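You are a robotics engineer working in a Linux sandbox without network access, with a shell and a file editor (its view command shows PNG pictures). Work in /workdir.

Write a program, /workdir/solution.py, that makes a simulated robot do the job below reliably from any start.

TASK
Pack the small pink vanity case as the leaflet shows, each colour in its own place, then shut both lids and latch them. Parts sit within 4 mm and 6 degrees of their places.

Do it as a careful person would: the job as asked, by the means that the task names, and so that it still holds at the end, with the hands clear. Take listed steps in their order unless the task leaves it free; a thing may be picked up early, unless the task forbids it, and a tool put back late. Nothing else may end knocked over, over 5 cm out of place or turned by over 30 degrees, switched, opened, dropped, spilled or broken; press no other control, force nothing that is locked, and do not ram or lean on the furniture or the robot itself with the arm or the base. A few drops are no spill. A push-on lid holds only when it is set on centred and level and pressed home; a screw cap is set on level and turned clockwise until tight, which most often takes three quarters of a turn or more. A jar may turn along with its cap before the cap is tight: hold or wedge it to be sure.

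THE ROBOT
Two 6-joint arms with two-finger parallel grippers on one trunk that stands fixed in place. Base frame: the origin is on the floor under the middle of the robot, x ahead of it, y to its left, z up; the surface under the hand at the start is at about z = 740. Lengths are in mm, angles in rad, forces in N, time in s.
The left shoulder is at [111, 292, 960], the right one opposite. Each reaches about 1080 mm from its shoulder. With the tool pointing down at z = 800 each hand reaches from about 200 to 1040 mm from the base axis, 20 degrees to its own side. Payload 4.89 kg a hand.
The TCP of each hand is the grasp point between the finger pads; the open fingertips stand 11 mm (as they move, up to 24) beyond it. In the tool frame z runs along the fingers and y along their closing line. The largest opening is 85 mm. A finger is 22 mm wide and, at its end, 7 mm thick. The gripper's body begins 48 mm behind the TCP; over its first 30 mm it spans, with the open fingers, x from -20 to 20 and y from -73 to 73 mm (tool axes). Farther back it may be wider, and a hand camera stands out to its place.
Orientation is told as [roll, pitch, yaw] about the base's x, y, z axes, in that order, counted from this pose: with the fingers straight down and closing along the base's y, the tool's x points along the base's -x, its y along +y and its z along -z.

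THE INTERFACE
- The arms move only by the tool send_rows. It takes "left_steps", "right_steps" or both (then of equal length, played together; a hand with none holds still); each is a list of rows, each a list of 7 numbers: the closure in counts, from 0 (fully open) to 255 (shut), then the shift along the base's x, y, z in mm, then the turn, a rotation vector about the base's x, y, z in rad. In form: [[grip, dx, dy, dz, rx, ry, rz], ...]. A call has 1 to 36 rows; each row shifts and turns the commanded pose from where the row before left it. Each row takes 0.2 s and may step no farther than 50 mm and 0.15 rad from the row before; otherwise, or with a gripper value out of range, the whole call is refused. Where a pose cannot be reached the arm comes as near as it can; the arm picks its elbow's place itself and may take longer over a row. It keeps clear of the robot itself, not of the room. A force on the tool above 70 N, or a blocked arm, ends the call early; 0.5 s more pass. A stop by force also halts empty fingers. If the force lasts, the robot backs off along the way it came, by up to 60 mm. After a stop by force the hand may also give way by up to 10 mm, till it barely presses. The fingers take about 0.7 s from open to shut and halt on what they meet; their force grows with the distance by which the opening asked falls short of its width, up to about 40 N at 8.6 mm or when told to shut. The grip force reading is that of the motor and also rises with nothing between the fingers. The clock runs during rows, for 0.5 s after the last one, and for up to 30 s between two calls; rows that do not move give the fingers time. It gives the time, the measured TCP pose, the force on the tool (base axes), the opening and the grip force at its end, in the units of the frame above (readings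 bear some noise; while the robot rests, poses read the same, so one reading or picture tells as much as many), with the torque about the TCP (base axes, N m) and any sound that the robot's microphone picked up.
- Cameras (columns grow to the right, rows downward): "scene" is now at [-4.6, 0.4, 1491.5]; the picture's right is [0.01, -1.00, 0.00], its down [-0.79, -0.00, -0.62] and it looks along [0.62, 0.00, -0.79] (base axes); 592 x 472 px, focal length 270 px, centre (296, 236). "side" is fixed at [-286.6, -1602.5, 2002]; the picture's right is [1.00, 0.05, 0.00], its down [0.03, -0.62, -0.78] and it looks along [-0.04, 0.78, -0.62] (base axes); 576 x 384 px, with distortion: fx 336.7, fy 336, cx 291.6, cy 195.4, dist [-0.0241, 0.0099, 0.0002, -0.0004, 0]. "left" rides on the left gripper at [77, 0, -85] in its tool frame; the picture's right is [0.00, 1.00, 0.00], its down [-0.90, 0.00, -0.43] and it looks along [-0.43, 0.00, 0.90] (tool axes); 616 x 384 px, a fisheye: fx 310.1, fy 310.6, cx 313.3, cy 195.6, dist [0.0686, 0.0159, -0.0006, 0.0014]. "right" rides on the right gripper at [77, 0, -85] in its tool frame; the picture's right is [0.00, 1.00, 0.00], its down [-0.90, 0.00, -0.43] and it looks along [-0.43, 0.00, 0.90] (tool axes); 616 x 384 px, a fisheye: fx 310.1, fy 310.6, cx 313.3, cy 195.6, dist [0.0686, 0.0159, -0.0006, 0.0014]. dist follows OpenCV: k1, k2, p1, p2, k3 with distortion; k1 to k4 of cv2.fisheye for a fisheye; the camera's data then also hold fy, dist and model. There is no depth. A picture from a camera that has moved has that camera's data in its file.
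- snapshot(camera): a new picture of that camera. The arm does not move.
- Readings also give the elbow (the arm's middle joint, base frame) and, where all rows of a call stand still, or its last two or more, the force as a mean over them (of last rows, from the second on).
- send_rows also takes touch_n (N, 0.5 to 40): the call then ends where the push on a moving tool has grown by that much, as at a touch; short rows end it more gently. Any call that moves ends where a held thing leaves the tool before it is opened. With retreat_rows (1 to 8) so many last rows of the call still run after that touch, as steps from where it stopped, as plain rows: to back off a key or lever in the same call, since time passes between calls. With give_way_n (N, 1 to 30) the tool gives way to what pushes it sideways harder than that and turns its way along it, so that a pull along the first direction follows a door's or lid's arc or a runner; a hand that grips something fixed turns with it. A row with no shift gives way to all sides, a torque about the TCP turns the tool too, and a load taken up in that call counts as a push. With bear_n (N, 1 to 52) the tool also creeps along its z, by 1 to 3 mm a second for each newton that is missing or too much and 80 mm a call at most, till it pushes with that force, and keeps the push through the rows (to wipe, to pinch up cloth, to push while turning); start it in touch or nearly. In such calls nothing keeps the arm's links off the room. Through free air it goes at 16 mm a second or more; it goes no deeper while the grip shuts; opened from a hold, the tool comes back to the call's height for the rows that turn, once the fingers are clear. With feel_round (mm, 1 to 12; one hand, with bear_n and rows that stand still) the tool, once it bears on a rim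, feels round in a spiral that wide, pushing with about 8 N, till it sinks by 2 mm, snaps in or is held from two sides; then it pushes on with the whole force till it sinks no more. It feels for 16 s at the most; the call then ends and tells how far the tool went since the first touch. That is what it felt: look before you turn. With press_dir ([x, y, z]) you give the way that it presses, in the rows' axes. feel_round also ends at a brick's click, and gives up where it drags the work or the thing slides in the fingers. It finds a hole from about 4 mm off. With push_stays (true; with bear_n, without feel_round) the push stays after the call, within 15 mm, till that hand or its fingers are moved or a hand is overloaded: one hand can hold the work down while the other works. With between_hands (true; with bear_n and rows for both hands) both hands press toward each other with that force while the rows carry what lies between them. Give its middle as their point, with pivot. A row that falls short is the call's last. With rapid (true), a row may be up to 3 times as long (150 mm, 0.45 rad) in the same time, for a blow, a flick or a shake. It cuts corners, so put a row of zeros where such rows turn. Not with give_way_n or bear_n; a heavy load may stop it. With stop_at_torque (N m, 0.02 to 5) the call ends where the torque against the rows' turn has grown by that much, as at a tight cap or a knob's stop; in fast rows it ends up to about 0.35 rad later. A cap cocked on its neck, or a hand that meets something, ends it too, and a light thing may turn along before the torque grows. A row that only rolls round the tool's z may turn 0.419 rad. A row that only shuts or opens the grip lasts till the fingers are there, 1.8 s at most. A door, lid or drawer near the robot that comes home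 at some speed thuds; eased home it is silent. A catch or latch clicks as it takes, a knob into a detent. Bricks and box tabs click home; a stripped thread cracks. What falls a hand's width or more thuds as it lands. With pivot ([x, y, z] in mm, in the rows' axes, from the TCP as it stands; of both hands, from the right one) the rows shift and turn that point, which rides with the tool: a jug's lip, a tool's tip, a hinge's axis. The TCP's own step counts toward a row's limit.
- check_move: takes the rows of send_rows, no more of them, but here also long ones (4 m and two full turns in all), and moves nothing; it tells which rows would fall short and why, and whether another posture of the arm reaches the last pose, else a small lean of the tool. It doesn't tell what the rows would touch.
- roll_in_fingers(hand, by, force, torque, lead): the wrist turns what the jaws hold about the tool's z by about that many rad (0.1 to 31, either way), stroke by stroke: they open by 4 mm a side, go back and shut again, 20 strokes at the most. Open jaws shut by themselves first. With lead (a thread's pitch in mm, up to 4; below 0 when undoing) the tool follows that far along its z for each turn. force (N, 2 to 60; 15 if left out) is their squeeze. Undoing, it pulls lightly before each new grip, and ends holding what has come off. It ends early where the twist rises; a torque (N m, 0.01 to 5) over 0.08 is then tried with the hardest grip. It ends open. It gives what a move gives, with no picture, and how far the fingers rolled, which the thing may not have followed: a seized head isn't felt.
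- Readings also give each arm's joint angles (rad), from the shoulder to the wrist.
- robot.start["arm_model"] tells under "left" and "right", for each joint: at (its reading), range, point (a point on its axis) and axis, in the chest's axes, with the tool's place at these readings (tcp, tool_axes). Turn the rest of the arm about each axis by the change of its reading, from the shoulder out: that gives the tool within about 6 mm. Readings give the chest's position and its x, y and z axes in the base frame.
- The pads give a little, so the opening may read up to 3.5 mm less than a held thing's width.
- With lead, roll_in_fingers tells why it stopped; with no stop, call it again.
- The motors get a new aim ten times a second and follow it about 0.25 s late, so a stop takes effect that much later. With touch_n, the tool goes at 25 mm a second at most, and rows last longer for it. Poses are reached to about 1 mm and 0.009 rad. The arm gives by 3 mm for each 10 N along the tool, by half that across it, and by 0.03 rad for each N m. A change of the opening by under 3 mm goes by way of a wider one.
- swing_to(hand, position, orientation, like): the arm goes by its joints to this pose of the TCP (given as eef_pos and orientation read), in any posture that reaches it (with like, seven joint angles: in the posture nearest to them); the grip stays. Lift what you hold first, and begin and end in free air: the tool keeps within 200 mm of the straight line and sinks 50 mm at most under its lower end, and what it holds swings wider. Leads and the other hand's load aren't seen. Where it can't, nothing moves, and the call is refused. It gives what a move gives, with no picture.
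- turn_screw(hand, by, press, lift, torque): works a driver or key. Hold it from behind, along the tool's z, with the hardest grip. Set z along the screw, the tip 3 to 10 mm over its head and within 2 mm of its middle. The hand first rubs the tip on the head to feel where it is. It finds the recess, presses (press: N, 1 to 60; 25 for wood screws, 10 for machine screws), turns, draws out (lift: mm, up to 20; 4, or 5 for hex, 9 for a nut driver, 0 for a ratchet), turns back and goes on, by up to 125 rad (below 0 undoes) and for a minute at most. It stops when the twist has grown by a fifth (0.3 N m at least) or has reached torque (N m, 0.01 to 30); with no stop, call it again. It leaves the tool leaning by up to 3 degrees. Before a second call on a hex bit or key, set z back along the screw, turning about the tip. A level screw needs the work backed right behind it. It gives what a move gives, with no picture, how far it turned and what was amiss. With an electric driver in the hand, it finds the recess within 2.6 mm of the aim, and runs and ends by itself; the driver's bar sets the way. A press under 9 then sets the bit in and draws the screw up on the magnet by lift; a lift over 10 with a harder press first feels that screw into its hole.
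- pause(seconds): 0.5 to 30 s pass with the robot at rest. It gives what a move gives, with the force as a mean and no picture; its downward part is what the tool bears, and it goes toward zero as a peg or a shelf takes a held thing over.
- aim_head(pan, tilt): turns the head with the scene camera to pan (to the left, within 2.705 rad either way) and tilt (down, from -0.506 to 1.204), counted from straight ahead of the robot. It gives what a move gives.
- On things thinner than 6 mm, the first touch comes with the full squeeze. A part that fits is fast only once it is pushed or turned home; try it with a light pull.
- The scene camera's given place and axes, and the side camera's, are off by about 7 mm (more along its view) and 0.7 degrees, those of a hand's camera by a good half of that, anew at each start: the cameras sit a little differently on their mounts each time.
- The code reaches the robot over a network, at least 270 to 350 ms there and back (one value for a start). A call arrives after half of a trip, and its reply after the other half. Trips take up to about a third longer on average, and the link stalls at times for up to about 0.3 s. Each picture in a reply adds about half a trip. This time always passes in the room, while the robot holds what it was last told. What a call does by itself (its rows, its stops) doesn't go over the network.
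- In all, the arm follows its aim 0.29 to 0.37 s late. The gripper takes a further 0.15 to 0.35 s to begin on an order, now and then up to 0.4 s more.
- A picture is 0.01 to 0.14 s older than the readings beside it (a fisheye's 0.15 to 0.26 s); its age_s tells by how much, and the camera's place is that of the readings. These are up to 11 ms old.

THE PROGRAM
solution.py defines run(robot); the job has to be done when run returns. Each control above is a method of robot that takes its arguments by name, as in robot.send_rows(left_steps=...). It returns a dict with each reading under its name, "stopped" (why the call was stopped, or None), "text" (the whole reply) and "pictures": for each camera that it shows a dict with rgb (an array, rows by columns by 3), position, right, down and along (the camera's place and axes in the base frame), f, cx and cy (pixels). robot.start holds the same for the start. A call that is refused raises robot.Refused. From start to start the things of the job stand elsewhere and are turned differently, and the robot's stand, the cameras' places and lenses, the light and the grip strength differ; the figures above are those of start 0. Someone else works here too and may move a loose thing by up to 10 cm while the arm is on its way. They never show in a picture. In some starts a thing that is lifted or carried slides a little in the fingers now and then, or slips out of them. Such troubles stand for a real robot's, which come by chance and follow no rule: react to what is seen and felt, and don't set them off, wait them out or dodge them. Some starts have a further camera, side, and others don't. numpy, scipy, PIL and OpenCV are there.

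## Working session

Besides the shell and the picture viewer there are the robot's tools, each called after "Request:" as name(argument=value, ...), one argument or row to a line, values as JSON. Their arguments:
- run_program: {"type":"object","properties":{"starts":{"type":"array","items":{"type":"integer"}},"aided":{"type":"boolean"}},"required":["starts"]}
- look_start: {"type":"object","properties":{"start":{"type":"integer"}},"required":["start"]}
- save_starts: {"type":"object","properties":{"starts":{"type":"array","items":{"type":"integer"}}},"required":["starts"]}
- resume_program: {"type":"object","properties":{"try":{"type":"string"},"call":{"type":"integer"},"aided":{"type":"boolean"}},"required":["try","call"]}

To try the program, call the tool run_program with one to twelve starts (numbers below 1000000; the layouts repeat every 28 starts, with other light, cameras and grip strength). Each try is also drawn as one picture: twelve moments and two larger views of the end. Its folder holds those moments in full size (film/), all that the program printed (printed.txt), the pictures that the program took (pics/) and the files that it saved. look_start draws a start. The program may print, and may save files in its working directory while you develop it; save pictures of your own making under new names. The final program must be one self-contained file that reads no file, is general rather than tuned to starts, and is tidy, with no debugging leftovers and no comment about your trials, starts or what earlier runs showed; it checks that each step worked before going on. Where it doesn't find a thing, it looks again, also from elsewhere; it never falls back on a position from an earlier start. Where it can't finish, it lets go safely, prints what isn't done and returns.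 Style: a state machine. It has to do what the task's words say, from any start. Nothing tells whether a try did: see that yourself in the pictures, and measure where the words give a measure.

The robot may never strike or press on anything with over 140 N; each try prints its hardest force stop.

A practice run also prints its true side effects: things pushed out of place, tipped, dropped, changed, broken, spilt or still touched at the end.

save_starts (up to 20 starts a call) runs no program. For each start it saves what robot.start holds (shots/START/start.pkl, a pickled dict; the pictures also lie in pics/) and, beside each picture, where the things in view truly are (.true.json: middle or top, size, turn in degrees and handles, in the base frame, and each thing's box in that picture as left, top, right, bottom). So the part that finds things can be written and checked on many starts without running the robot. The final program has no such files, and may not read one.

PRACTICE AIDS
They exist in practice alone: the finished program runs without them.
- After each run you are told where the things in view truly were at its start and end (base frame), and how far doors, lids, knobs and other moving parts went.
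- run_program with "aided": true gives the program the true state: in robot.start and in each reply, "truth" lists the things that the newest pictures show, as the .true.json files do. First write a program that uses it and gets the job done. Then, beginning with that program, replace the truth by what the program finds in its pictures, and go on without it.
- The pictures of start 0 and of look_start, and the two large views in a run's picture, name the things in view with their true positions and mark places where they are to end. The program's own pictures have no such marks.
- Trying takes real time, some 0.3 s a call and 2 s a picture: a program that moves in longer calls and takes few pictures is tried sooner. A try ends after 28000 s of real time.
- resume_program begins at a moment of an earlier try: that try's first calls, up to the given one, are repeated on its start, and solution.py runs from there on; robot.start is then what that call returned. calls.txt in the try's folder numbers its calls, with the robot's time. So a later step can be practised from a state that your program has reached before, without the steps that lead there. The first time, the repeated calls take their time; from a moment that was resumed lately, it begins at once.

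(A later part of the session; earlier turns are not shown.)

```bash
cd /workdir && grep -n "REACH" runs/038_start129/dev.txt | head -1; awk '/orange/{c++} c>0' runs/038_start129/dev.txt | sed -n '/\[1[45][0-9] /,$p' | head -40 | grep -v -e others -e nominal | cut -c1-170; cat rd.py; cat lg.py; grep -c -E "REACH|BARRED" runs/03[08]*/dev.txt | grep -v ":0"
```

```text
171:[175 402] REACH [-129.6  428.5 1059.2] 336.65
[140 334] == seat purple lip colour
[143 340] STOP stopped in row 11 (left hand): the force on the tool changed by as much as was asked; the commanded pose now l
[143 340] seat [0. 0. 0.] [-0.28 -0.68  0.48]
[143 340] == release purple lip colour
[146 346] == check purple lip colour
[148 347] sits purple lip colour at [ 82.6 -20.3 787. ] 0.57 [1.56 0.72 0.  ] 1
[148 347] == choose purple lip colour
[148 347] plan orange lip colour 2 25.49 4.12 1.93 41.20 [ 0.  0. 15.]
[148 347] == approach orange lip colour
[151 353] hover orange lip colour at [213.7 269.6 751.7] 0.77 [-0.29  0.4   0.02]
[152 359] == lift orange lip colour
[153 361] grip 22.00 [0.11 0.66 0.93]
[154 364] == carry orange lip colour
[156 367] == measure orange lip colour
[158 367] fits [0.17 0.2  0.69] 581.75
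[158 367] held orange lip colour at [247.3 560.7 856.5] [ 8.9  0.  16.1] 581.75 22.00
[158 367] == carry orange lip colour
[160 374] == measure orange lip colour
[162 374] fits [0.61 0.65 0.65] -16.64
[162 374] held orange lip colour at [-130.1  404.7  876.7] [-2.2  0.   6.1] -0.06 22.00
[162 374] == carry orange lip colour
[164 378] == measure orange lip colour
[166 378] fits [0.63 0.63 0.63] -3.15
[166 378] held orange lip colour at [-129.7  411.9  877. ] [ 0.66  0.   -1.13] -0.01 22.00
[166 378] == enter orange lip colour
[167 385] == seat orange lip colour
[170 391] STOP stopped in row 13 (left hand): the force on the tool changed by as much as was asked; the commanded pose now l
[170 391] seat [0. 0. 0.] [-0.18  0.99  0.13]
[170 391] == release orange lip colour
[173 397] == choose orange lip colour
[173 397] plan orange lip colour 1 10.12 6.97 1.85 41.50 [ 0.  0. 15.]
[173 397] == approach orange lip colour
[174 400] STOP stopped in row 9 (left hand): the arm was blocked (arm near the robot's body); the commanded pose is now the m
[175 402] REACH [-129.6  428.5 1059.2] 336.65
[175 402] == choose orange lip colour
[175 402] plan orange lip colour 1 10.12 6.97 1.85 41.50 [ 0.  0. 15.]
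import sys,numpy as np
from lg import *
C=calls(sys.argv[1],False); side=sys.argv[2]
for rng in sys.argv[3:]:
    a,b=map(int,rng.split('-'))
    for n,name,k,r in C[a:b+1]:
        if name=='send_rows': print(n,'t=%.1f'%r['t'],len(k.get(side+'_steps',[])),'rows',np.round(r[side+'_eef_pos']).astype(int),'op',r[side+'_opening'],'ff',r[side+'_finger_force'],'F',r[side+'_ft_force'],'M',r[side+'_moment'],(r['stopped'] or '')[:60].replace('stopped in ',''),[l for l in r['text'].split('\n') if l.startswith('heard')])
        else: print(n,name,k.get('camera',''),r.get('t'))
    print()
import pickle,cv2,re,glob,numpy as np
def calls(d,decode=True):
    out=[]
    with open(d+'/log.pkl','rb') as f:
        while True:
            try: n,name,k,r=pickle.load(f)
            except Exception: break
            if decode:
                for p in r['pictures'].values(): p['rgb']=cv2.imdecode(p['rgb'],1)
            out.append((n,name,k,r))
    return out
def survey(d):
    C=calls(d); S={}
    for l in open(d+'/dev.txt'):
        m=re.match(r'\[(\d+) \d+\] PIC (.*)',l)
        if m:
            r=C[int(m[1])+1][3]; p=list(r['pictures'].values())[0]; p['truth']=r.get('truth'); S[m[2]]=p
    T=[]
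    for c in C[::-1]:
        for t in c[3].get('truth') or []:
            if 'tilt' in t and not any(o['name']==t['name'] and np.linalg.norm(np.subtract(o['centre'],t['centre']))<5 for o in T): T.append(t)
    return S,T,C[0][3]
def bgr(p,flip=True): return np.ascontiguousarray(p['rgb'][::-1,::-1,::-1] if flip else p['rgb'][:,:,::-1])
runs/038_start129/dev.txt:19
```

View /workdir/runs/038_start129/film.png

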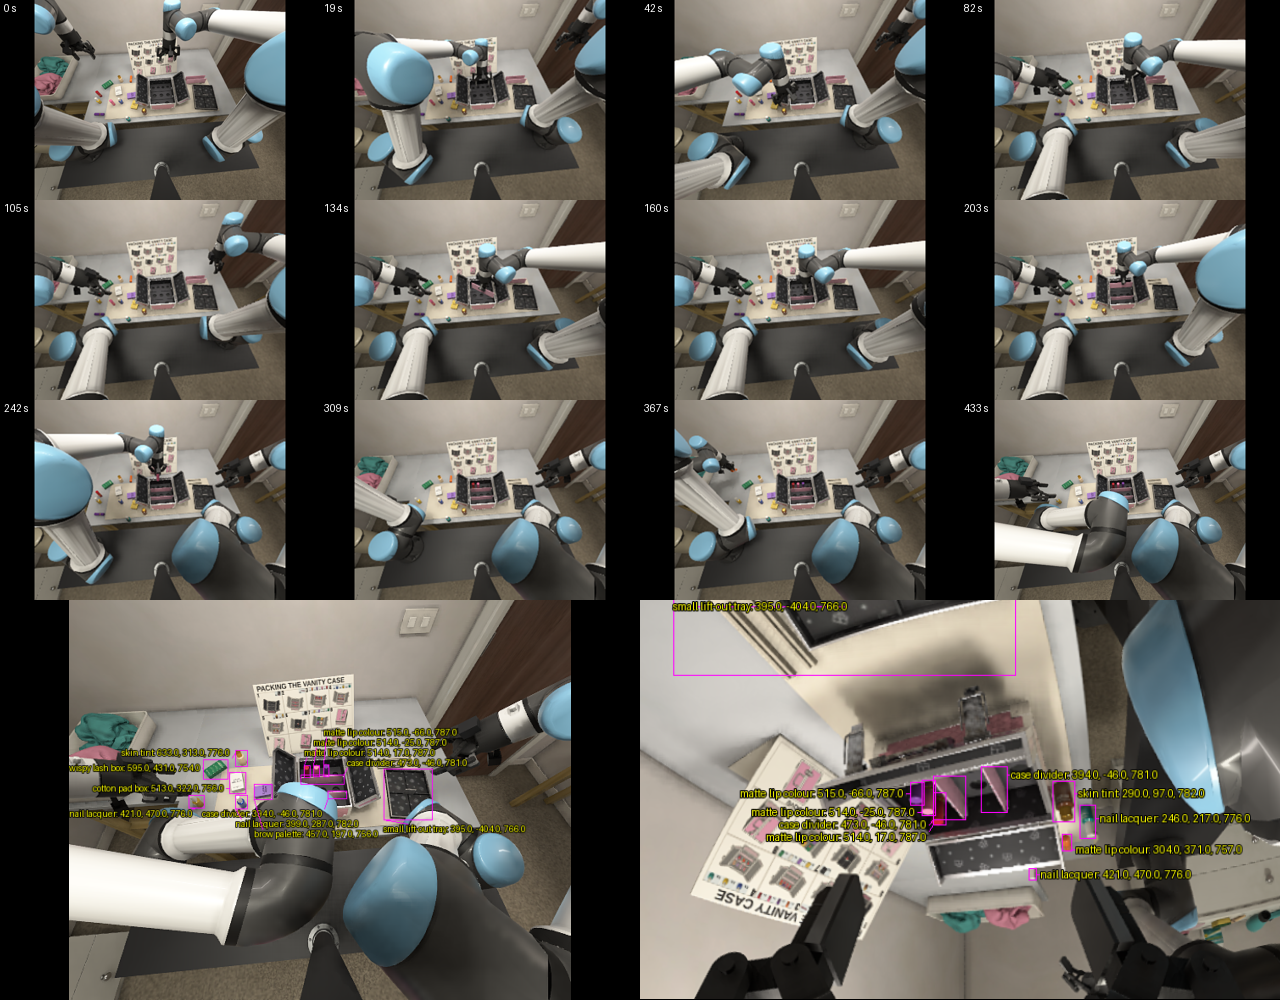

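```bash
cd /workdir; ls; wc -l src/*; cat src/e_hand.py
```

```text
__pycache__
bx.py
bx2.py
bx3.py
cal.pkl
cal0.pkl
cal3.pkl
cam.py
chk.py
drop1.py
drop2.py
drop3.py
drop_tail.py
ds.sh
dv.py
ed.py
fin.py
fit1.py
ft.py
hsv.pkl
lay.py
ld.py
lg.py
lib1.py
m006.pkl
mk.sh
mont.py
ms.py
ms2.py
o1.txt
o2.txt
old
oor.py
perch_tail.py
pics
probe_tail.py
pv.py
rd.py
replay.py
rs.py
runs
scenes.pkl
shots
sm.py
solution.py
src
st.py
start0
strayfits.pkl
strays.pkl
summ.py
sv.py
t1.py
t10.py
t11.py
t12.py
t13.py
t14.py
t15.py
t16.py
t17.py
t18.py
t19.py
t2.py
t20.py
t21.py
t22.py
t23.py
t24.py
t25.py
t26.py
t27.py
t28.py
t29.py
t2b.py
t3.py
t30.py
t4.py
t5.py
t6.py
t7.py
t8.py
t9.py
tc.py
tc2.py
tc3.py
tc4.py
th.py
tk.py
tl.py
tl1.py
tmp.py
tv.py
v
  158 src/a_base.py
  122 src/b_calib.py
  421 src/c_things.py
  293 src/d_plan.py
  174 src/e_hand.py
  586 src/f_job.py
   62 src/survey_head.py
   66 src/tap.py
 1882 total


# ======== The hands ========

CAMERA_TILT = math.atan2(0.4318, 0.902)
CAMERA = Frame((77, 0, -85), turn(-CAMERA_TILT * Y) @ turn(QUARTER * Z))


def camera_at(x, y, z, slant, yaw):
    """The tool's frame that puts its camera there, looking toward yaw at this slant from straight down."""
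    tool = tool_at((x, y, z), CAMERA_TILT - slant, yaw)
    return tool.shifted(-tool.axes @ CAMERA.origin)


class Hand:
    """One arm with its gripper and camera. The frames that it takes and gives are in the case's frame."""

    def __init__(self, robot, side):
        self.robot, self.side, self.outward = robot, side, 1 if side == "left" else -1
        self.case, self.mount, self.gain = Frame(), np.zeros(6), None
        self.reply, self.closure, self.load = robot.start, 0, np.zeros((0, 3))
        self.aim, self.barred = self.tool, []

    @property
    def tool(self):
        angles = Rotation.from_euler("xyz", self.reply[self.side + "_orientation"])
        return self.case.inverse() @ Frame(self.reply[self.side + "_eef_pos"], angles.as_matrix() @ DOWN)

    @property
    def opening(self):
        return self.reply[self.side + "_opening"]

    @property
    def force(self):
        return self.reply[self.side + "_ft_force"] @ self.case.axes

    def set_case(self, case):
        self.aim, self.case = case.inverse() @ self.case @ self.aim, case

    def wrist(self, tool):
        """The arm's heading, and the wrist's three joints from the hand back, in the base frame."""
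        tool = self.case @ tool
        middle = tool.out(-242 * Z)
        x, y = middle[:2] - (60, 420 * self.outward)
        heading = math.atan2(y, x) + self.outward * math.asin(134 / max(math.hypot(x, y), 135))
        left = np.array([-math.sin(heading), math.cos(heading), 0])
        behind = middle - 100 * unit(np.cross(tool.axes[:, 2], left))
        return heading, np.array([middle, behind, behind + 134 * self.outward * left])

    def twist(self, tool):
        """How far the last joint is from the middle of its range."""
        return wrap(Frame(axes=(self.case @ tool).axes @ DOWN).yaw - self.wrist(tool)[0])

    def stretch(self, tool):
        return np.linalg.norm(self.wrist(tool)[1][2] - (60, 420 * self.outward, 960))

    def reaches(self, tool):
        return (165 < self.stretch(tool) < 805 and abs(self.twist(tool)) < 2.85
                and not any(tool.is_near(other, 30, 0.2) for other in self.barred))

    def elbow_room(self, tool, room):
        return room.clearance(self.case.into(self.wrist(tool)[1]), 70 + ROOMY) - 70

    def awkwardness(self, tool):
        return 0.5 * abs(self.twist(tool)) + max(0, 230 - self.stretch(tool)) / 5

    def track(self, path, step, ease=((), ()), begin=None):
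        """Frames in the base frame along the path from the present aim, about a step apart."""
        def pose(tool):
            roll, pitch, _ = Rotation.from_matrix((self.case @ tool).axes @ DOWN).as_euler("xyz")
            return [*self.case.out(tool.origin), roll, pitch, self.wrist(tool)[0] + self.twist(tool)]

        poses = np.array([pose(tool) for tool in (begin or self.aim, *path)])
        legs = np.linalg.norm(np.diff(poses, axis=0).reshape(-1, 2, 3), axis=2) / (step, min(step / 100, 0.125))
        marks = np.cumsum([0, *legs.max(1) + 1e-6])
        parts = [*ease[0], *[1] * max(0, math.ceil(marks[-1] - sum(ease[0] + ease[1]))), *ease[1]]
        along = np.cumsum([0, *parts]) / sum(parts) * marks[-1]
        return [Frame(p[:3], Rotation.from_euler("xyz", p[3:]).as_matrix() @ DOWN)
                for p in np.stack([np.interp(along, marks, column) for column in poses.T], 1)]

    def steps(self, frames):
        """The rows that lead from each of these frames to the next. The robot counts shifts in tenths of a mm."""
        return [[self.closure, *(b.origin.round(1) - a.origin.round(1)).tolist(), *rotation_between(a, b).tolist()]
                for a, b in zip(frames, frames[1:])]

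    def send(self, rows, **options):
        """Plays the rows. Tells whether they were cut short."""
        for first in range(0, len(rows), 36):
            self.reply = self.robot.send_rows(**{self.side + "_steps": rows[first:first + 36]}, **options)
            if self.reply["stopped"] or "out of reach" in self.reply["text"]:
                dev("REACH" if not self.reply["stopped"] else None, self.tool.origin, self.stretch(self.tool))
                break
        else:
            if self.tool.is_near(self.aim, 15, 0.1):
                return False
            dev("MISS", self.tool.origin - self.aim.origin)
        self.aim = self.tool
        return True

    def move(self, *path, step=45.0, touch=None):
        """Goes along the path by so many mm a row, till a touch of so many N. Tells whether it was stopped."""
        rows = self.steps(self.track(path, step, ((0.5,), (0.6, 0.3, 0.1)) if step > 5 else ((), ())))
        self.aim = path[-1]
        return self.send(rows, **({"touch_n": touch} if touch else {}))

    def can_go(self, *path):
        """Whether the arm can follow this path. If not, the path's end is barred."""
        rows = {self.side + "_steps": self.steps(self.track(path, 25))}
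        if "fall short" not in self.robot.check_move(**rows)["text"]:
            return True
        dev("BARRED", path[-1].origin, self.stretch(path[-1]))
        self.barred.append(path[-1])
        return False

    def lifted(self, tool, height):
        """That frame, raised till neither the gripper nor its load is below this height."""
        return tool.shifted(Z * max(0, height - tool.out(np.r_[gripper(40), self.load])[:, 2].min()))

    def travel(self, goal, room):
        """Goes to the goal over whatever lies between, as low as is safe. Tells whether it failed to get there."""
        points = np.r_[gripper(85)[::3], self.load]

        def clearance(tool):
            return min(room.clearance(tool.out(points), 25), self.elbow_room(tool, room) + 25 - ROOMY,
                       self.stretch(tool) - 150)

        for heights in ((0, 920, 960, 1000, 1040, 1080, 1120), (1060, 1120)):
            start = self.lifted(self.aim, room.floor + 8)
            needed = min(clearance(start), clearance(goal), 22) - 3
            for height in heights:
                path = [tool.shifted(Z * max(0, height - tool.origin[2])) for tool in (start, goal)] + [goal]
                if all(clearance(self.case.inverse() @ tool) >= needed for tool in self.track(path, 20, begin=start)):
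                    break
            if not self.move(*path):
                return False
            if len(self.load):
                break
        return True

    def trim(self, goal, point):
        """Corrects the aim till this point of the tool's frame stands where goal has it."""
        for _ in range(2):
            miss = goal.out(point) - self.tool.out(point)
            if np.linalg.norm(miss[:2]) < 0.6 or self.move(self.aim.shifted(0.7 * miss), step=0.6):
                break

    def ease_off(self):
        """Steps aside from whatever pushes the tool sideways."""
        for _ in range(3):
            push = self.force * (1, 1, 0)
            if np.linalg.norm(push) < 2.5 or self.move(self.aim.shifted(0.15 * push + 0.3 * unit(push)), step=0.6):
                break
            dev("eased", push)

    def holds(self, width):
        """Whether the fingers squeeze something of that width."""
        if self.reply[self.side + "_finger_force"] < 10:
            self.grip()
        return max(1.0, width - 4.5) < self.opening < width + 3

    def grip(self, opening=0.0, wait=True):
        self.closure = int(np.clip(round(3 * (85 - opening)), 0, 255))
        return wait and self.send([[self.closure] + [0.0] * 6])

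    def picture(self):
        return self.robot.snapshot(camera=self.side)["pictures"][self.side]

    def fingers(self):
        return [solid.moved(self.tool) for solid in finger_solids(self.opening)]

    def look(self, lenient=True):
        return ColourView(self.picture(), self.mount, self.case, self.gain, self.fingers(), lenient)
```

```bash
cd /workdir; cat src/f_job.py
```

```text
# ======== The job ========

# Camera poses (x, y, z, slant, yaw) for the left hand. The right hand takes their mirror images.
CASE_VIEWS = [(70, 100, 1050, 0.44, -1.9), (-70, 100, 1050, 0.44, -1.2), (-50, 0, 1080, 0.25, 0)]
FOAM_VIEWS = CASE_VIEWS[:2] + [(-15, 0, 975, 0.15, 0), (-45, -80, 1070, 0.05, 0), (-45, 190, 1070, 0.05, 0),
                               (0, -30, 1080, 0.2, QUARTER)]
TABLE_VIEWS = {
    "left": [(150, 150, 1100, 0.35, 1.2), (-20, 200, 1110, 0.35, QUARTER), (-220, 60, 1090, 0.3, 0.6),
             (-220, 340, 1090, 0.4, 0), (50, 330, 1110, 0.35, 0), (130, 480, 1100, 0.3, -0.7),
             (-60, 500, 1090, 0.4, -QUARTER)],
    "right": [(50, 420, 1090, 0.3, -QUARTER), (30, 460, 1080, 0.4, -0.9), (-170, 350, 1100, 0.4, 0)]}
OTHER_VIEWS = [(40, 230, 1060, 0.4, 2.2), (-150, 200, 1050, 0.45, 0.3), (-40, 420, 1040, 0.5, 0.8),
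               (150, 400, 1040, 0.4, -0.2), (100, 520, 1040, 0.5, -2.0)]
WATCH_VIEW = (-150, 400, 1090, 1.05, -1.2)
AREAS = {"left": ((-290, 420), (-130, 680)), "right": ((-290, 300), (-600, -110))}
INSIDE = ((-124, 128), (-112, 116))
TRAVEL_FLOOR = 830.0
ENTRY = {"divider": 70.0, "tube": 20.0, "tray": 20.0, "box": 26.0}
TOUCH = {"divider": 7.0, "tube": 6.0, "tray": 4.0, "box": 5.0}
OFFSETS = {"divider": np.outer((0, 0, 0, 0.8, -0.8, 0, 0, 1.5, -1.5, 0), X),
           "tube": np.r_[np.zeros((2, 3)), 1.3 * circle(6), 2.8 * circle(8)],
           "tray": np.r_[np.zeros((2, 3)), 1.5 * circle(6)], "box": np.zeros((4, 3))}
ASKEW = -0.3
HAND_OVER = (10, 0, 1030)
LAYER = {"divider": 0, "tube": 0, "tray": 1, "box": 2}
LIDS = {"left lid": 1, "right lid": -1}
LATCHED = 915.0


def over_case(thing):
    return thing.frame and (BODY.distance(thing.frame.origin) < 5 or thing.frame.origin[2] > RIM)


def lid_pusher(side, angle, height=34.0):
    """The tool's frame with its shut fingertips on the lid's outer face, near the free edge."""
    lid = lid_frame(side, angle)
    tool = tool_at((0, 0, 0), -np.clip(angle - 1.3, 0, 1), -side * QUARTER)
    height += 11 * abs(lid.axes[:, 2] @ tool.axes[:, 0])
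    return tool.shifted(lid.out((0, -84 * side, height)) - fingertip(0) * tool.axes[:, 2])


def lid_opener(side, angle):
    """The tool's frame with the side of its shut fingers on the rim of the lid's free edge."""
    edge = lid_frame(side, angle).out((0, -92 * side, 0))
    return tool_at(edge + (0, -11 * side, fingertip(0) - 12), 0, -side * QUARTER)


class Packer:
    """The state machine. Each state is a method that returns the next state, or None at the end."""

    def __init__(self, robot):
        self.robot = robot
        self.left, self.right = Hand(robot, "left"), Hand(robot, "right")
        self.hand = self.left
        self.things = packing_list()
        self.leaflet, self.lid_angles = None, {1: OPEN, -1: OPEN}
        self.to_close = [*LIDS, *LATCHES]
        self.thing = self.grasp = self.held = self.goal = self.target = self.doubted = None
        self.inspected = False
        self.tries = collections.Counter()

    def run(self):
        state = self.find_case
        while state:
            dev("==", state.__name__, self.thing.name if self.thing else "")
            try:
                state = state()
            except self.robot.Refused as refusal:
                print("The robot refused a move:", refusal)
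                state = self.give_up if self.may_try("give up", 1) else None
        undone = [thing.name for thing in self.things if not thing.packed] + self.to_close
        print("Not done: " + ", ".join(undone) if undone else "The case is packed, shut and latched.")

    # ---- what the states share

    def may_try(self, what, most):
        self.tries[what] += 1
        return self.tries[what] <= most

    def due(self):
        """What is left to pack in the leaflet's present step."""
        waiting = [thing for thing in self.things if not thing.packed]
        return [thing for thing in waiting if thing.step == waiting[0].step]

    def loose(self):
        """What the working hand has still to pack."""
        return [thing for thing in self.things if not thing.packed and self.hand_for(thing) is self.hand]

    def hand_for(self, thing):
        return self.right if thing.kind in ("divider", "tray") else self.left

    def screens(self):
        """The leaflet and the lids."""
        lids = [solid for side, angle in self.lid_angles.items() for solid in lid_solids(side, angle)]
        return lids + (leaflet_solids(self.leaflet) if self.leaflet else [])

    def lid_raised(self):
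        return self.lid_angles[self.hand.outward] == RAISED

    def under_lid(self, thing):
        return thing.frame and abs(thing.frame.origin[0]) < 150 and 95 < thing.frame.origin[1] * self.hand.outward < 225

    def solids(self, *without):
        things = [thing for thing in self.things if thing.frame and thing not in without]
        return [*SHELL, PADDING] + self.screens() + [solid for thing in things for solid in thing.solids()]

    def blockers(self, *without):
        return [solid for solid in self.solids(*without) if isinstance(solid, Block)]

    def travel(self, goal):
        carried = [self.thing] if self.held else []
        return self.hand.travel(goal, Room(self.solids(*carried), TRAVEL_FLOOR))

    def aim_camera(self, view):
        x, y, z, slant, yaw = view
        self.hand.grip(85, wait=False)
        self.travel(camera_at(x, y * self.hand.outward, z, slant, yaw * self.hand.outward))

    def look_from(self, poses, lenient):
        views = []
        for pose in poses:
            self.aim_camera(pose)
            views.append(self.hand.look(lenient))
        return views

    def watcher(self):
        return self.left if self.hand is self.right else self.right

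    def work_with(self, hand):
        """Sends the other hand aside, to where its camera watches the case."""
        if hand is not self.hand:
            self.aim_camera(WATCH_VIEW)
            self.hand = hand

    def survey(self, poses):
        """Looks over the working hand's side of the table, and finds again what is not where it was."""
        views, blockers = self.look_from(poses, lenient=False), [BODY] + self.screens()
        loose = [thing for thing in self.loose() if not over_case(thing)]
        for thing in loose:
            if thing.frame and thing.match(views, thing.frame, blockers)[0][0] < 0.7 * thing.score:
                thing.frame = None
        for thing in sorted(loose, key=lambda thing: (thing.telling[1] in ("gold", "white"), thing.kind == "tube")):
            if not thing.frame:
                thing.score, frame = locate(thing, views, AREAS[self.hand.side], blockers, [BODY] + self.solids())
                thing.frame = frame if thing.score > 0.24 else None
                dev("found", thing, self.hand, frame, thing.score)

    def search_case(self, thing):
        """Looks for the thing in and on the case."""
        views, blockers = self.look_from(CASE_VIEWS, lenient=True), self.blockers(thing)
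        taken = [solid for other in self.things if other.packed and other.kind != "tray" for solid in other.solids()]
        floor = LEDGE + 2 if LAYER[thing.kind] else FOAM
        score, frame = max((locate(thing, views, INSIDE, blockers, taken, floor + rise) for rise in (0, 25)),
                           key=lambda fit: fit[0])
        dev("found inside", thing, self.hand, frame, score)
        if score > FAIR * SURE[thing.kind]:
            thing.packed = thing.same_place(thing.place, frame) and self.sits(thing, views)[0]
            thing.score, thing.frame = score, thing.place if thing.packed else frame

    def plan_pick(self, thing, *without):
        return plan_pick(self.hand, thing, self.solids(thing, *without), UPRIGHT if self.lid_raised() else IN_CASE)

    def holding(self):
        return self.hand.holds(self.grasp.width)

    def hold(self, held):
        """Notes the thing's frame in the tool's, or with None that the fingers are empty."""
        self.held = held
        self.hand.load = held.out(self.thing.surface) if held else np.zeros((0, 3))

    # ---- getting to know the scene

    def find_case(self):
        for hand in (self.left, self.right):
            hand.move(hand.aim.shifted(40 * Z), tool_at((520, 560 * hand.outward, 1100)))
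        for head in (None, (0.0, 0.9), (0.25, 0.8), (-0.3, 0.8), (0.0, 1.1)):
            if head:
                self.robot.aim_head(pan=head[0], tilt=head[1])
            case = find_case(View(self.robot.snapshot(camera="scene")["pictures"]["scene"]))
            if case:
                for hand in (self.left, self.right):
                    hand.set_case(case)
                return self.calibrate
        print("The case was not found.")
        return None

    def calibrate(self):
        hand, views = self.hand, []
        for x, y, z, slant, yaw in FOAM_VIEWS:
            self.aim_camera((x, y, z, slant, yaw + 0.15 * self.tries[hand]))
            views.append(View(hand.picture()))
        fit = calibrate(views, hand.case)
        self.leaflet = self.leaflet or fit and find_leaflet(views, fit[0])
        if not (fit and self.leaflet):
            return self.calibrate if self.may_try(hand, 2) else self.give_up
        hand.set_case(fit[0])
        hand.mount, hand.gain = fit[1], foam_gain(views, fit[0])
        self.survey(TABLE_VIEWS[hand.side])
        if not all(thing.frame for thing in self.loose()):
            self.survey(OTHER_VIEWS)
        if hand is self.right:
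            return self.choose
        self.work_with(self.right)
        return self.calibrate

    # ---- packing

    def choose(self):
        """Picks the easiest thing of the present step; before the others, one that lies astray in the case."""
        due = self.due()
        if self.lid_raised() and not self.under_lid(self.thing):
            return self.swing_lid
        if not self.inspected and (not due or due[0].kind == "tray"):
            return self.inspect
        if not due:
            return self.shut_lid
        self.work_with(self.hand_for(due[0]))
        found = [thing for thing in due if over_case(thing)] or [thing for thing in due if thing.frame]
        lost = [thing for thing in due if not (thing.frame or self.tries[thing, "missing"])]
        self.thing = (lost or found or due)[0]
        if not self.thing.frame:
            return self.search
        plans = [(self.plan_pick(thing), thing) for thing in found]
        if not any(grasp for grasp, _ in plans):
            return self.make_room
        self.grasp, self.thing = min((plan for plan in plans if plan[0]), key=lambda plan: plan[0].cost)
        return self.approach

    def search(self):
        """Looks for a missing thing on the table, in the case, on the table from elsewhere, and under the lid."""
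        thing = self.thing
        if not self.may_try((thing, "search"), 12):
            return self.give_up
        thing.frame = None
        self.work_with(self.hand_for(thing))
        self.survey(TABLE_VIEWS[self.hand.side])
        if thing.score < FAIR * SURE[thing.kind] and not self.lid_raised():
            self.search_case(thing)
        if not thing.frame:
            self.survey(OTHER_VIEWS)
        if thing.frame or self.lid_raised():
            return self.choose
        if not self.may_try((thing, "missing"), 3):
            return self.give_up
        return self.swing_lid if self.tries[thing, "missing"] == 2 else self.choose

    def make_room(self):
        """Where the fingers can't get at a thing: sets a neighbour aside, shoves the thing, or raises the lid."""
        hand, thing = self.hand, self.thing
        if not self.may_try((thing.step, "room"), 12):
            return self.give_up
        gaps = {other: Room(other.solids(), 0).clearance(thing.frame.out(thing.surface), 90)
                for other in self.loose() if other.frame and other is not thing}
        near = sorted((other for other in gaps if gaps[other] < 90), key=gaps.get)
        hemmed_in = near and self.plan_pick(thing, *near)
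        if not hemmed_in and self.shove():
            return self.search
        if not hemmed_in and self.under_lid(thing) and not self.lid_raised():
            return self.swing_lid
        for other in sorted(near, key=lambda other: not self.plan_pick(thing, other)):
            self.grasp = plan_pick(hand, other, self.solids(other), UPRIGHT)
            if self.grasp:
                self.thing = other
                return self.approach
        return self.search if hemmed_in and self.shove() or self.may_try((thing, "stuck"), 3) else self.give_up

    def swing_lid(self):
        """Stands the working hand's lid up, to get at what is under it, or lays it wide open again."""
        hand, side, opening = self.hand, self.hand.outward, self.lid_raised()
        if opening:
            path = [lid_opener(side, angle) for angle in span(RAISED - 0.25, OPEN - 0.02, 0.1)]
        else:
            path = [lid_pusher(side, OPEN, 46)] + [lid_pusher(side, angle) for angle in span(OPEN - 0.15, RAISED, 0.1)]
        clear = np.array([0, 0, 55] if opening else [0, 45 * side, 10])
        hand.grip(wait=False)
        if not self.travel(path[0].shifted(clear)):
            hand.move(*path, step=5, touch=10)
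        dev("swung", hand.tool.origin - path[-1].origin, hand.reply[hand.side + "_ft_force"])
        swung = hand.tool.is_near(path[-1], 10, 0.2)
        hand.move(hand.aim.shifted(clear), step=15)
        if not swung:
            return self.swing_lid if self.may_try("swing", 2) else self.give_up
        self.lid_angles[side] = OPEN if opening else RAISED
        return self.choose if opening else self.search

    def shove(self):
        """Pushes the thing along the table with shut fingers. Tells whether there was a way to."""
        hand, thing = self.hand, self.thing
        plan = not over_case(thing) and plan_shove(hand, thing, self.solids(thing))
        if plan:
            first, last = plan
            above, back = hover(first)
            hand.grip(wait=False)
            if not self.travel(above) and hand.can_go(back, first, last):
                if not hand.move(back, first, step=5, touch=5):
                    hand.move(last, step=5, touch=15)
                hand.move(*hover(hand.aim.shifted(-5 * unit(last.origin - first.origin)))[::-1], step=15)
        return bool(plan)

    def approach(self):
        """Goes over the thing, makes sure that it is still there, and brings the fingers down round it."""
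        hand, thing, tool = self.hand, self.thing, self.grasp.tool
        if not self.may_try(thing, 10):
            return self.give_up
        above, back = hover(tool)
        hand.grip(self.grasp.opening, wait=False)
        if self.travel(above) or not hand.can_go(back, tool, tool.shifted(self.grasp.away), tool):
            return self.choose
        view = hand.look()
        score, frame = settle(thing, [view], [thing.frame], self.blockers(thing), 0)
        dev("hover", thing, hand, frame, score, frame.origin - thing.frame.origin)
        dev("others", [(o.name[:6], *np.round(np.r_[o.match([view], o.frame, self.blockers(o))] / [o.score, 1], 2).tolist()) for o in self.loose() if o.frame and o is not thing])
        found_there_again = self.doubted and self.doubted.is_near(thing.frame, 3, math.pi)
        if not (found_there_again or score > 0.24 and thing.same_place(thing.frame, frame)):
            self.doubted = thing.frame
            return self.search
        self.doubted = None
        if hand.move(back, tool, step=5, touch=5):
            if not hand.tool.is_near(tool, 5, 0.05):
                hand.move(back, above, step=15)
                return self.search
            hand.move(hand.aim.shifted(1.5 * Z), step=3)
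        return self.lift

    def lift(self):
        hand, thing, tool = self.hand, self.thing, self.grasp.tool
        flat = thing.kind == "divider" and self.grasp.width > thing.width
        if flat:
            # It is so thin that the fingertips have to close right on the table, which they feel for.
            hand.grip(self.grasp.width + 6)
            hand.move(tool.shifted(9 * tool.axes[:, 2]), step=0.8, touch=4)
            hand.move(hand.aim.shifted(-1.0 * tool.axes[:, 2]), step=1)
        hand.grip()
        dev("grip", hand.opening, hand.tool.origin - tool.origin)
        if not self.holding():
            hand.grip(self.grasp.opening)
            hand.move(*hover(tool)[::-1], step=15)
            return self.search
        self.hold(between_pads(tool.inverse() @ thing.frame, hand.tool.inverse() @ thing.frame))
        self.tries["seat"] = self.tries["offset"] = self.tries["measure"] = 0
        away = tool.shifted(3 * Z + self.grasp.away)
        up = hand.lifted(away, TRAVEL_FLOOR + 12)
        if hand.move(tool.shifted(3 * Z), away, up, step=20):
            hand.move(away.shifted(Z * max(0, hand.aim.origin[2] - away.origin[2])), up, step=20)
        if not self.holding():
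            return self.recover
        return self.hand_over if flat else self.carry

    def hand_over(self):
        """Passes a divider that is held by its edges to the other hand, which takes it by its faces."""
        giver, taker, thing = self.hand, self.watcher(), self.thing
        stopped = self.travel(Frame(HAND_OVER, turn(-giver.outward * math.pi / 4 * X) @ DOWN))
        if not self.holding():
            return self.recover
        if stopped or not self.may_try("hand over", 4):
            return self.give_up
        held = holds(thing)[0][1]
        pinch = min(tool_frames(thing, giver.tool @ self.held, held), key=lambda tool: tool.axes[0, 0])
        back = pinch.shifted(-70 * pinch.axes[:, 2])
        taker.grip(30, wait=False)
        if not (taker.move(back.shifted(-40 * pinch.axes[:, 2]), back) or taker.move(pinch, step=5, touch=5)):
            taker.grip()
            taker.ease_off()
        dev("taken", taker.opening, taker.force, taker.tool.origin - pinch.origin)
        if not taker.holds(thing.width):
            taker.grip(30)
            taker.move(back, step=15)
            return self.hand_over
        giver.grip(75)
        giver.move(giver.aim.shifted(-80 * giver.aim.axes[:, 2]), step=15)
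        self.hold(None)
        self.work_with(taker)
        self.hold(held)
        self.grasp, thing.frame = self.grasp._replace(width=thing.width), thing.place
        return self.carry

    def carry(self):
        """Brings the thing over its place, or a spare place, or if neither can be reached over where it was."""
        hand, thing = self.hand, self.thing
        room = Room(self.solids(thing), TABLE)
        self.target, self.goal = thing.frame, thing.frame @ self.held.inverse()
        straight_in = thing in self.due() and not self.lid_raised() and self.tries["seat"] < len(OFFSETS[thing.kind])
        for stage in (IN_CASE, UPRIGHT, ON_ITS_SIDE)[not straight_in:]:
            plan = plan_set_down(hand, thing, self.held, room, stage, goals_for(hand, thing, room, stage))
            if plan:
                self.goal = plan[1]
                self.target = thing.place if stage == IN_CASE else self.goal @ self.held
                break
        stopped = self.travel(self.on_show(hand.lifted(self.goal, RIM + 22)))
        if not self.holding():
            return self.recover
        if stopped or not hand.can_go(self.goal):
            return self.carry if self.may_try((thing, "carry"), 6) else self.give_up
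        return self.measure

    def on_show(self, tool):
        """That frame, turned so that the watching camera doesn't see the pads edge-on."""
        middle = (tool @ self.held).origin
        x, y, _ = self.watcher().tool.out(CAMERA.origin) - middle
        off = wrap(math.atan2(y, x) - math.atan2(tool.axes[1, 1], tool.axes[0, 1]), math.pi)
        turned = tool.spun(middle, off - np.clip(off, -0.7, 0.7))
        below_tray = self.target is self.thing.place and not LAYER[self.thing.kind]
        return turned if below_tray and self.hand.reaches(turned) else tool

    def measure(self):
        """Sees with both hands' cameras how the thing sits in the fingers."""
        hand, thing, tool = self.hand, self.thing, self.hand.tool
        views = [hand.look(), self.watcher().look()]
        held = fit_hold(thing, views, tool, self.held, self.blockers(thing) + hand.fingers(),
                        0.015 if self.tries["seat"] and thing.kind == "tube" else 0.05)
        dev("nominal", thing, hand, tool @ self.held)
        dev("held", thing, hand, tool @ held, held.origin - self.held.origin, rotation_between(self.held, held)[1] * 1000, hand.opening)
        slid = not held.is_near(self.held, 6, 0.03)
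        self.hold(held)
        if slid and self.may_try("measure", 5):
            self.tries["offset"] = 0
            return self.carry
        self.goal = min(tool_frames(thing, self.target, held) or [self.goal],
                        key=lambda goal: np.linalg.norm(goal.axes - self.goal.axes))
        if thing.kind == "box":
            # Held off its middle, a box tips as it is let go, and ends a little nearer to the fingers.
            self.goal = self.goal.shifted((self.target.origin - self.goal.out(13 * Z)) * (0.075, 0.075, 0))
        return self.enter

    def entry(self):
        """The tool's frame from which the thing is lowered by touch."""
        return self.goal.shifted(Z * (ENTRY[self.thing.kind] if self.target is self.thing.place else 24))

    def enter(self):
        """Goes down to just above the place. A divider goes askew through the rim, which is hardly wider."""
        hand, entry = self.hand, self.entry()
        path = [entry.shifted(Z * (hand.aim.origin - entry.origin)[2]), entry]
        askew = self.thing.kind == "divider" and self.target is self.thing.place
        stopped = hand.move(*(tool.spun(self.target.origin, ASKEW * askew) for tool in path), step=15, touch=12)
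        if not self.holding():
            return self.recover
        if stopped:
            return self.carry if self.may_try((self.thing, "carry"), 6) else self.give_up
        return self.seat

    def seat(self):
        """Lowers the thing till it touches. Where that is too high up, the next try is a little to one side."""
        hand, thing, in_case = self.hand, self.thing, self.target is self.thing.place
        offsets, foot = OFFSETS[thing.kind], self.held.out(-thing.half[2] * Z)
        offset = offsets[self.tries["offset"] % len(offsets)]
        entry, goal = self.entry().shifted(offset), self.goal.shifted(offset)
        if not hand.aim.is_near(entry, 0.1, 1e-3):
            hand.move(entry, step=4)
        hand.trim(entry, foot)
        hand.ease_off()
        hand.move(hand.aim.shifted(goal.origin - entry.origin - 6 * Z), step=2.5, touch=TOUCH[thing.kind])
        dev("seat", offset, hand.tool.out(foot) - goal.out(foot))
        if not self.holding():
            return self.recover
        if (hand.tool.out(foot) - goal.out(foot))[2] < (7 if in_case else 14):
            return self.release
        hand.move(hand.aim.shifted(Z * max(5, (entry.origin - hand.aim.origin)[2])), step=10)
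        self.tries["offset"] += 1
        if not self.may_try("seat", len(offsets) + 6):
            return self.give_up
        return self.seat if in_case and not LAYER[thing.kind] and self.tries["seat"] % 4 != 2 else self.carry

    def release(self):
        hand, thing = self.hand, self.thing
        thing.frame, thing.packed, self.inspected = self.target, self.target is thing.place, False
        self.hold(None)
        if thing.packed and thing.kind == "box":
            # Only the fingers' thin ends fit between the box and the tray's wall.
            thick = min(solid.corners()[:, 2].min() for solid in hand.fingers()[2:])
            hand.move(hand.aim.shifted(Z * max(0.5, TRAY_RIM + 2.5 - thick)), step=2.5)
        hand.grip(self.grasp.width + thing.slack)
        hand.move(hand.aim.shifted(30 * Z), step=8)
        hand.move(hand.lifted(hand.aim.shifted(30 * Z), RIM + 50))
        return self.check if thing.packed else self.choose

    def check(self):
        """One look at the thing just packed. In doubt, and to see that the tray lies level, a closer inspection."""
        thing = self.thing
        self.hand.grip(70)
        return self.choose if thing.kind != "tray" and self.sits(thing, [self.hand.look()])[0] else self.inspect

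    def sits(self, thing, views):
        """Whether the pictures show the thing in its place, and its frame in them."""
        blockers = self.blockers(thing)
        perched = (6, 0.1, 0.1) if thing.kind == "tray" else (0.02, 1e-3, 1e-3)
        frame = thing.refine(views, thing.place, blockers, (10, 10, *perched, 0.2), reaches=(6, 6, 4, 3, 2))
        dev("sits", thing, self.hand, frame, thing.match(views, frame, blockers)[0][0], thing.place.into(frame.origin), len(views))
        if thing.kind == "box":
            in_place = frame.is_near(thing.place, min(2.3 + 0.4 * self.tries[thing], 3.9), 0.08)
        elif thing.kind == "tray":
            in_place = frame.is_near(thing.place, 4.5, 0.035)
        else:
            in_place = thing.same_place(thing.place, frame)
        return in_place and thing.match(views, frame, blockers)[0][0] > 0.3, frame

    def inspect(self):
        """Looks from several sides at all that is packed and not covered. What is amiss is packed anew."""
        self.work_with(self.left)
        views = self.look_from(CASE_VIEWS, lenient=True)
        packed = [thing for thing in self.things if thing.packed]
        for thing in (thing for thing in packed if LAYER[thing.kind] == LAYER[packed[-1].kind]):
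            thing.packed, frame = self.sits(thing, views)
            if not thing.packed:
                thing.score, frame = settle(thing, views, [thing.place, frame], self.blockers(thing), 14)
                dev("AMISS", thing, self.hand, frame, thing.score)
                thing.frame = frame if thing.score > 0.4 else None
            elif thing.kind == "tray":
                # The tray has some play in the case, and the boxes' places have to suit both.
                halfway = Frame.level(*frame.origin[:2] / 2, 0, (frame.yaw - thing.place.yaw) / 2)
                for other in self.due():
                    other.place = halfway @ other.place
        self.inspected = True
        return self.choose

    def recover(self):
        """After the thing has left the fingers."""
        dev("DROPPED", self.thing.name, self.hand.tool.origin)
        print(f"The {self.thing.name} slipped out of the fingers and is looked for again.")
        self.hold(None)
        self.hand.move(self.hand.lifted(self.hand.aim, TRAVEL_FLOOR + 12), step=15)
        self.inspected = False
        return self.search

    # ---- closing the case

    def shut_lid(self):
        """Pushes the lid over along its arc, eases it home, and feels that it lies level."""
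        name = self.to_close[0]
        side = LIDS[name]
        self.work_with(self.left if side > 0 else self.right)
        hand, start = self.hand, lid_pusher(side, OPEN, 46)
        hand.grip(wait=False)
        if self.travel(start.shifted((0, 45 * side, 10))):
            return self.shut_lid if self.may_try(name, 2) else self.give_up
        if not hand.move(start, *(lid_pusher(side, angle) for angle in span(OPEN - 0.15, 0.3, 0.1)), step=8):
            if not hand.move(*(lid_pusher(side, angle) for angle in (0.2, 0.1, 0.05)), step=1.5, touch=8):
                hand.move(lid_pusher(side, 0, 30), step=0.4, touch=5)
        dev("lid", hand.tool.origin)
        shut = abs(hand.tool.origin[2] - lid_pusher(side, 0).origin[2]) < 2.5
        hand.move(hand.aim.shifted(Z * max(20, 1000 - hand.aim.origin[2])))
        if not shut:
            return self.shut_lid if self.may_try(name, 2) else self.give_up
        self.to_close.remove(name)
        self.lid_angles[side] = 0
        return self.shut_lid if self.to_close[0] in LIDS else self.latch

    def latch(self):
        """Tips the latch over onto the other lid and presses it till it clicks and lies flat."""
        hand, name = self.hand, self.to_close[0]
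        start, over, down, home = (tool_at((LATCHES[name], y, LATCHED + rise), 0, QUARTER)
                                   for y, rise in ((-80, 24), (-10, 24), (14, 7), (14, -7)))
        hand.move(start.shifted(60 * Z), start.shifted(15 * Z))
        hand.move(start, over, down, step=5)
        heard = hand.reply["text"]
        pressed = hand.move(home, step=1, touch=10 + 6 * self.tries[name]) or hand.force[2] > 6
        clicked = "heard: click" in heard + hand.reply["text"]
        flat = abs(hand.tool.origin[2] - LATCHED) < 3.5
        dev("latch", hand.tool.origin, clicked)
        hand.move(hand.aim.shifted(85 * Z))
        if not (flat and (clicked or pressed and self.tries[name])):
            return self.latch if self.may_try(name, 3) else self.give_up
        self.to_close.remove(name)
        return self.latch if self.to_close else self.clear_away

    # ---- ending

    def give_up(self):
        """Sets down what the hand holds, gently, where it was taken from."""
        hand = self.hand
        if self.held and self.holding():
            goal = self.thing.frame @ self.held.inverse()
            self.travel(hand.lifted(goal, TRAVEL_FLOOR + 12))
            hand.move(goal.shifted(-6 * Z), step=4, touch=6)
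            hand.grip(self.grasp.width + self.thing.slack)
        self.hold(None)
        hand.move(hand.lifted(hand.aim, TRAVEL_FLOOR + 12), step=15)
        return self.clear_away

    def clear_away(self):
        self.aim_camera(WATCH_VIEW)


def run(robot):
    Packer(robot).run()
```

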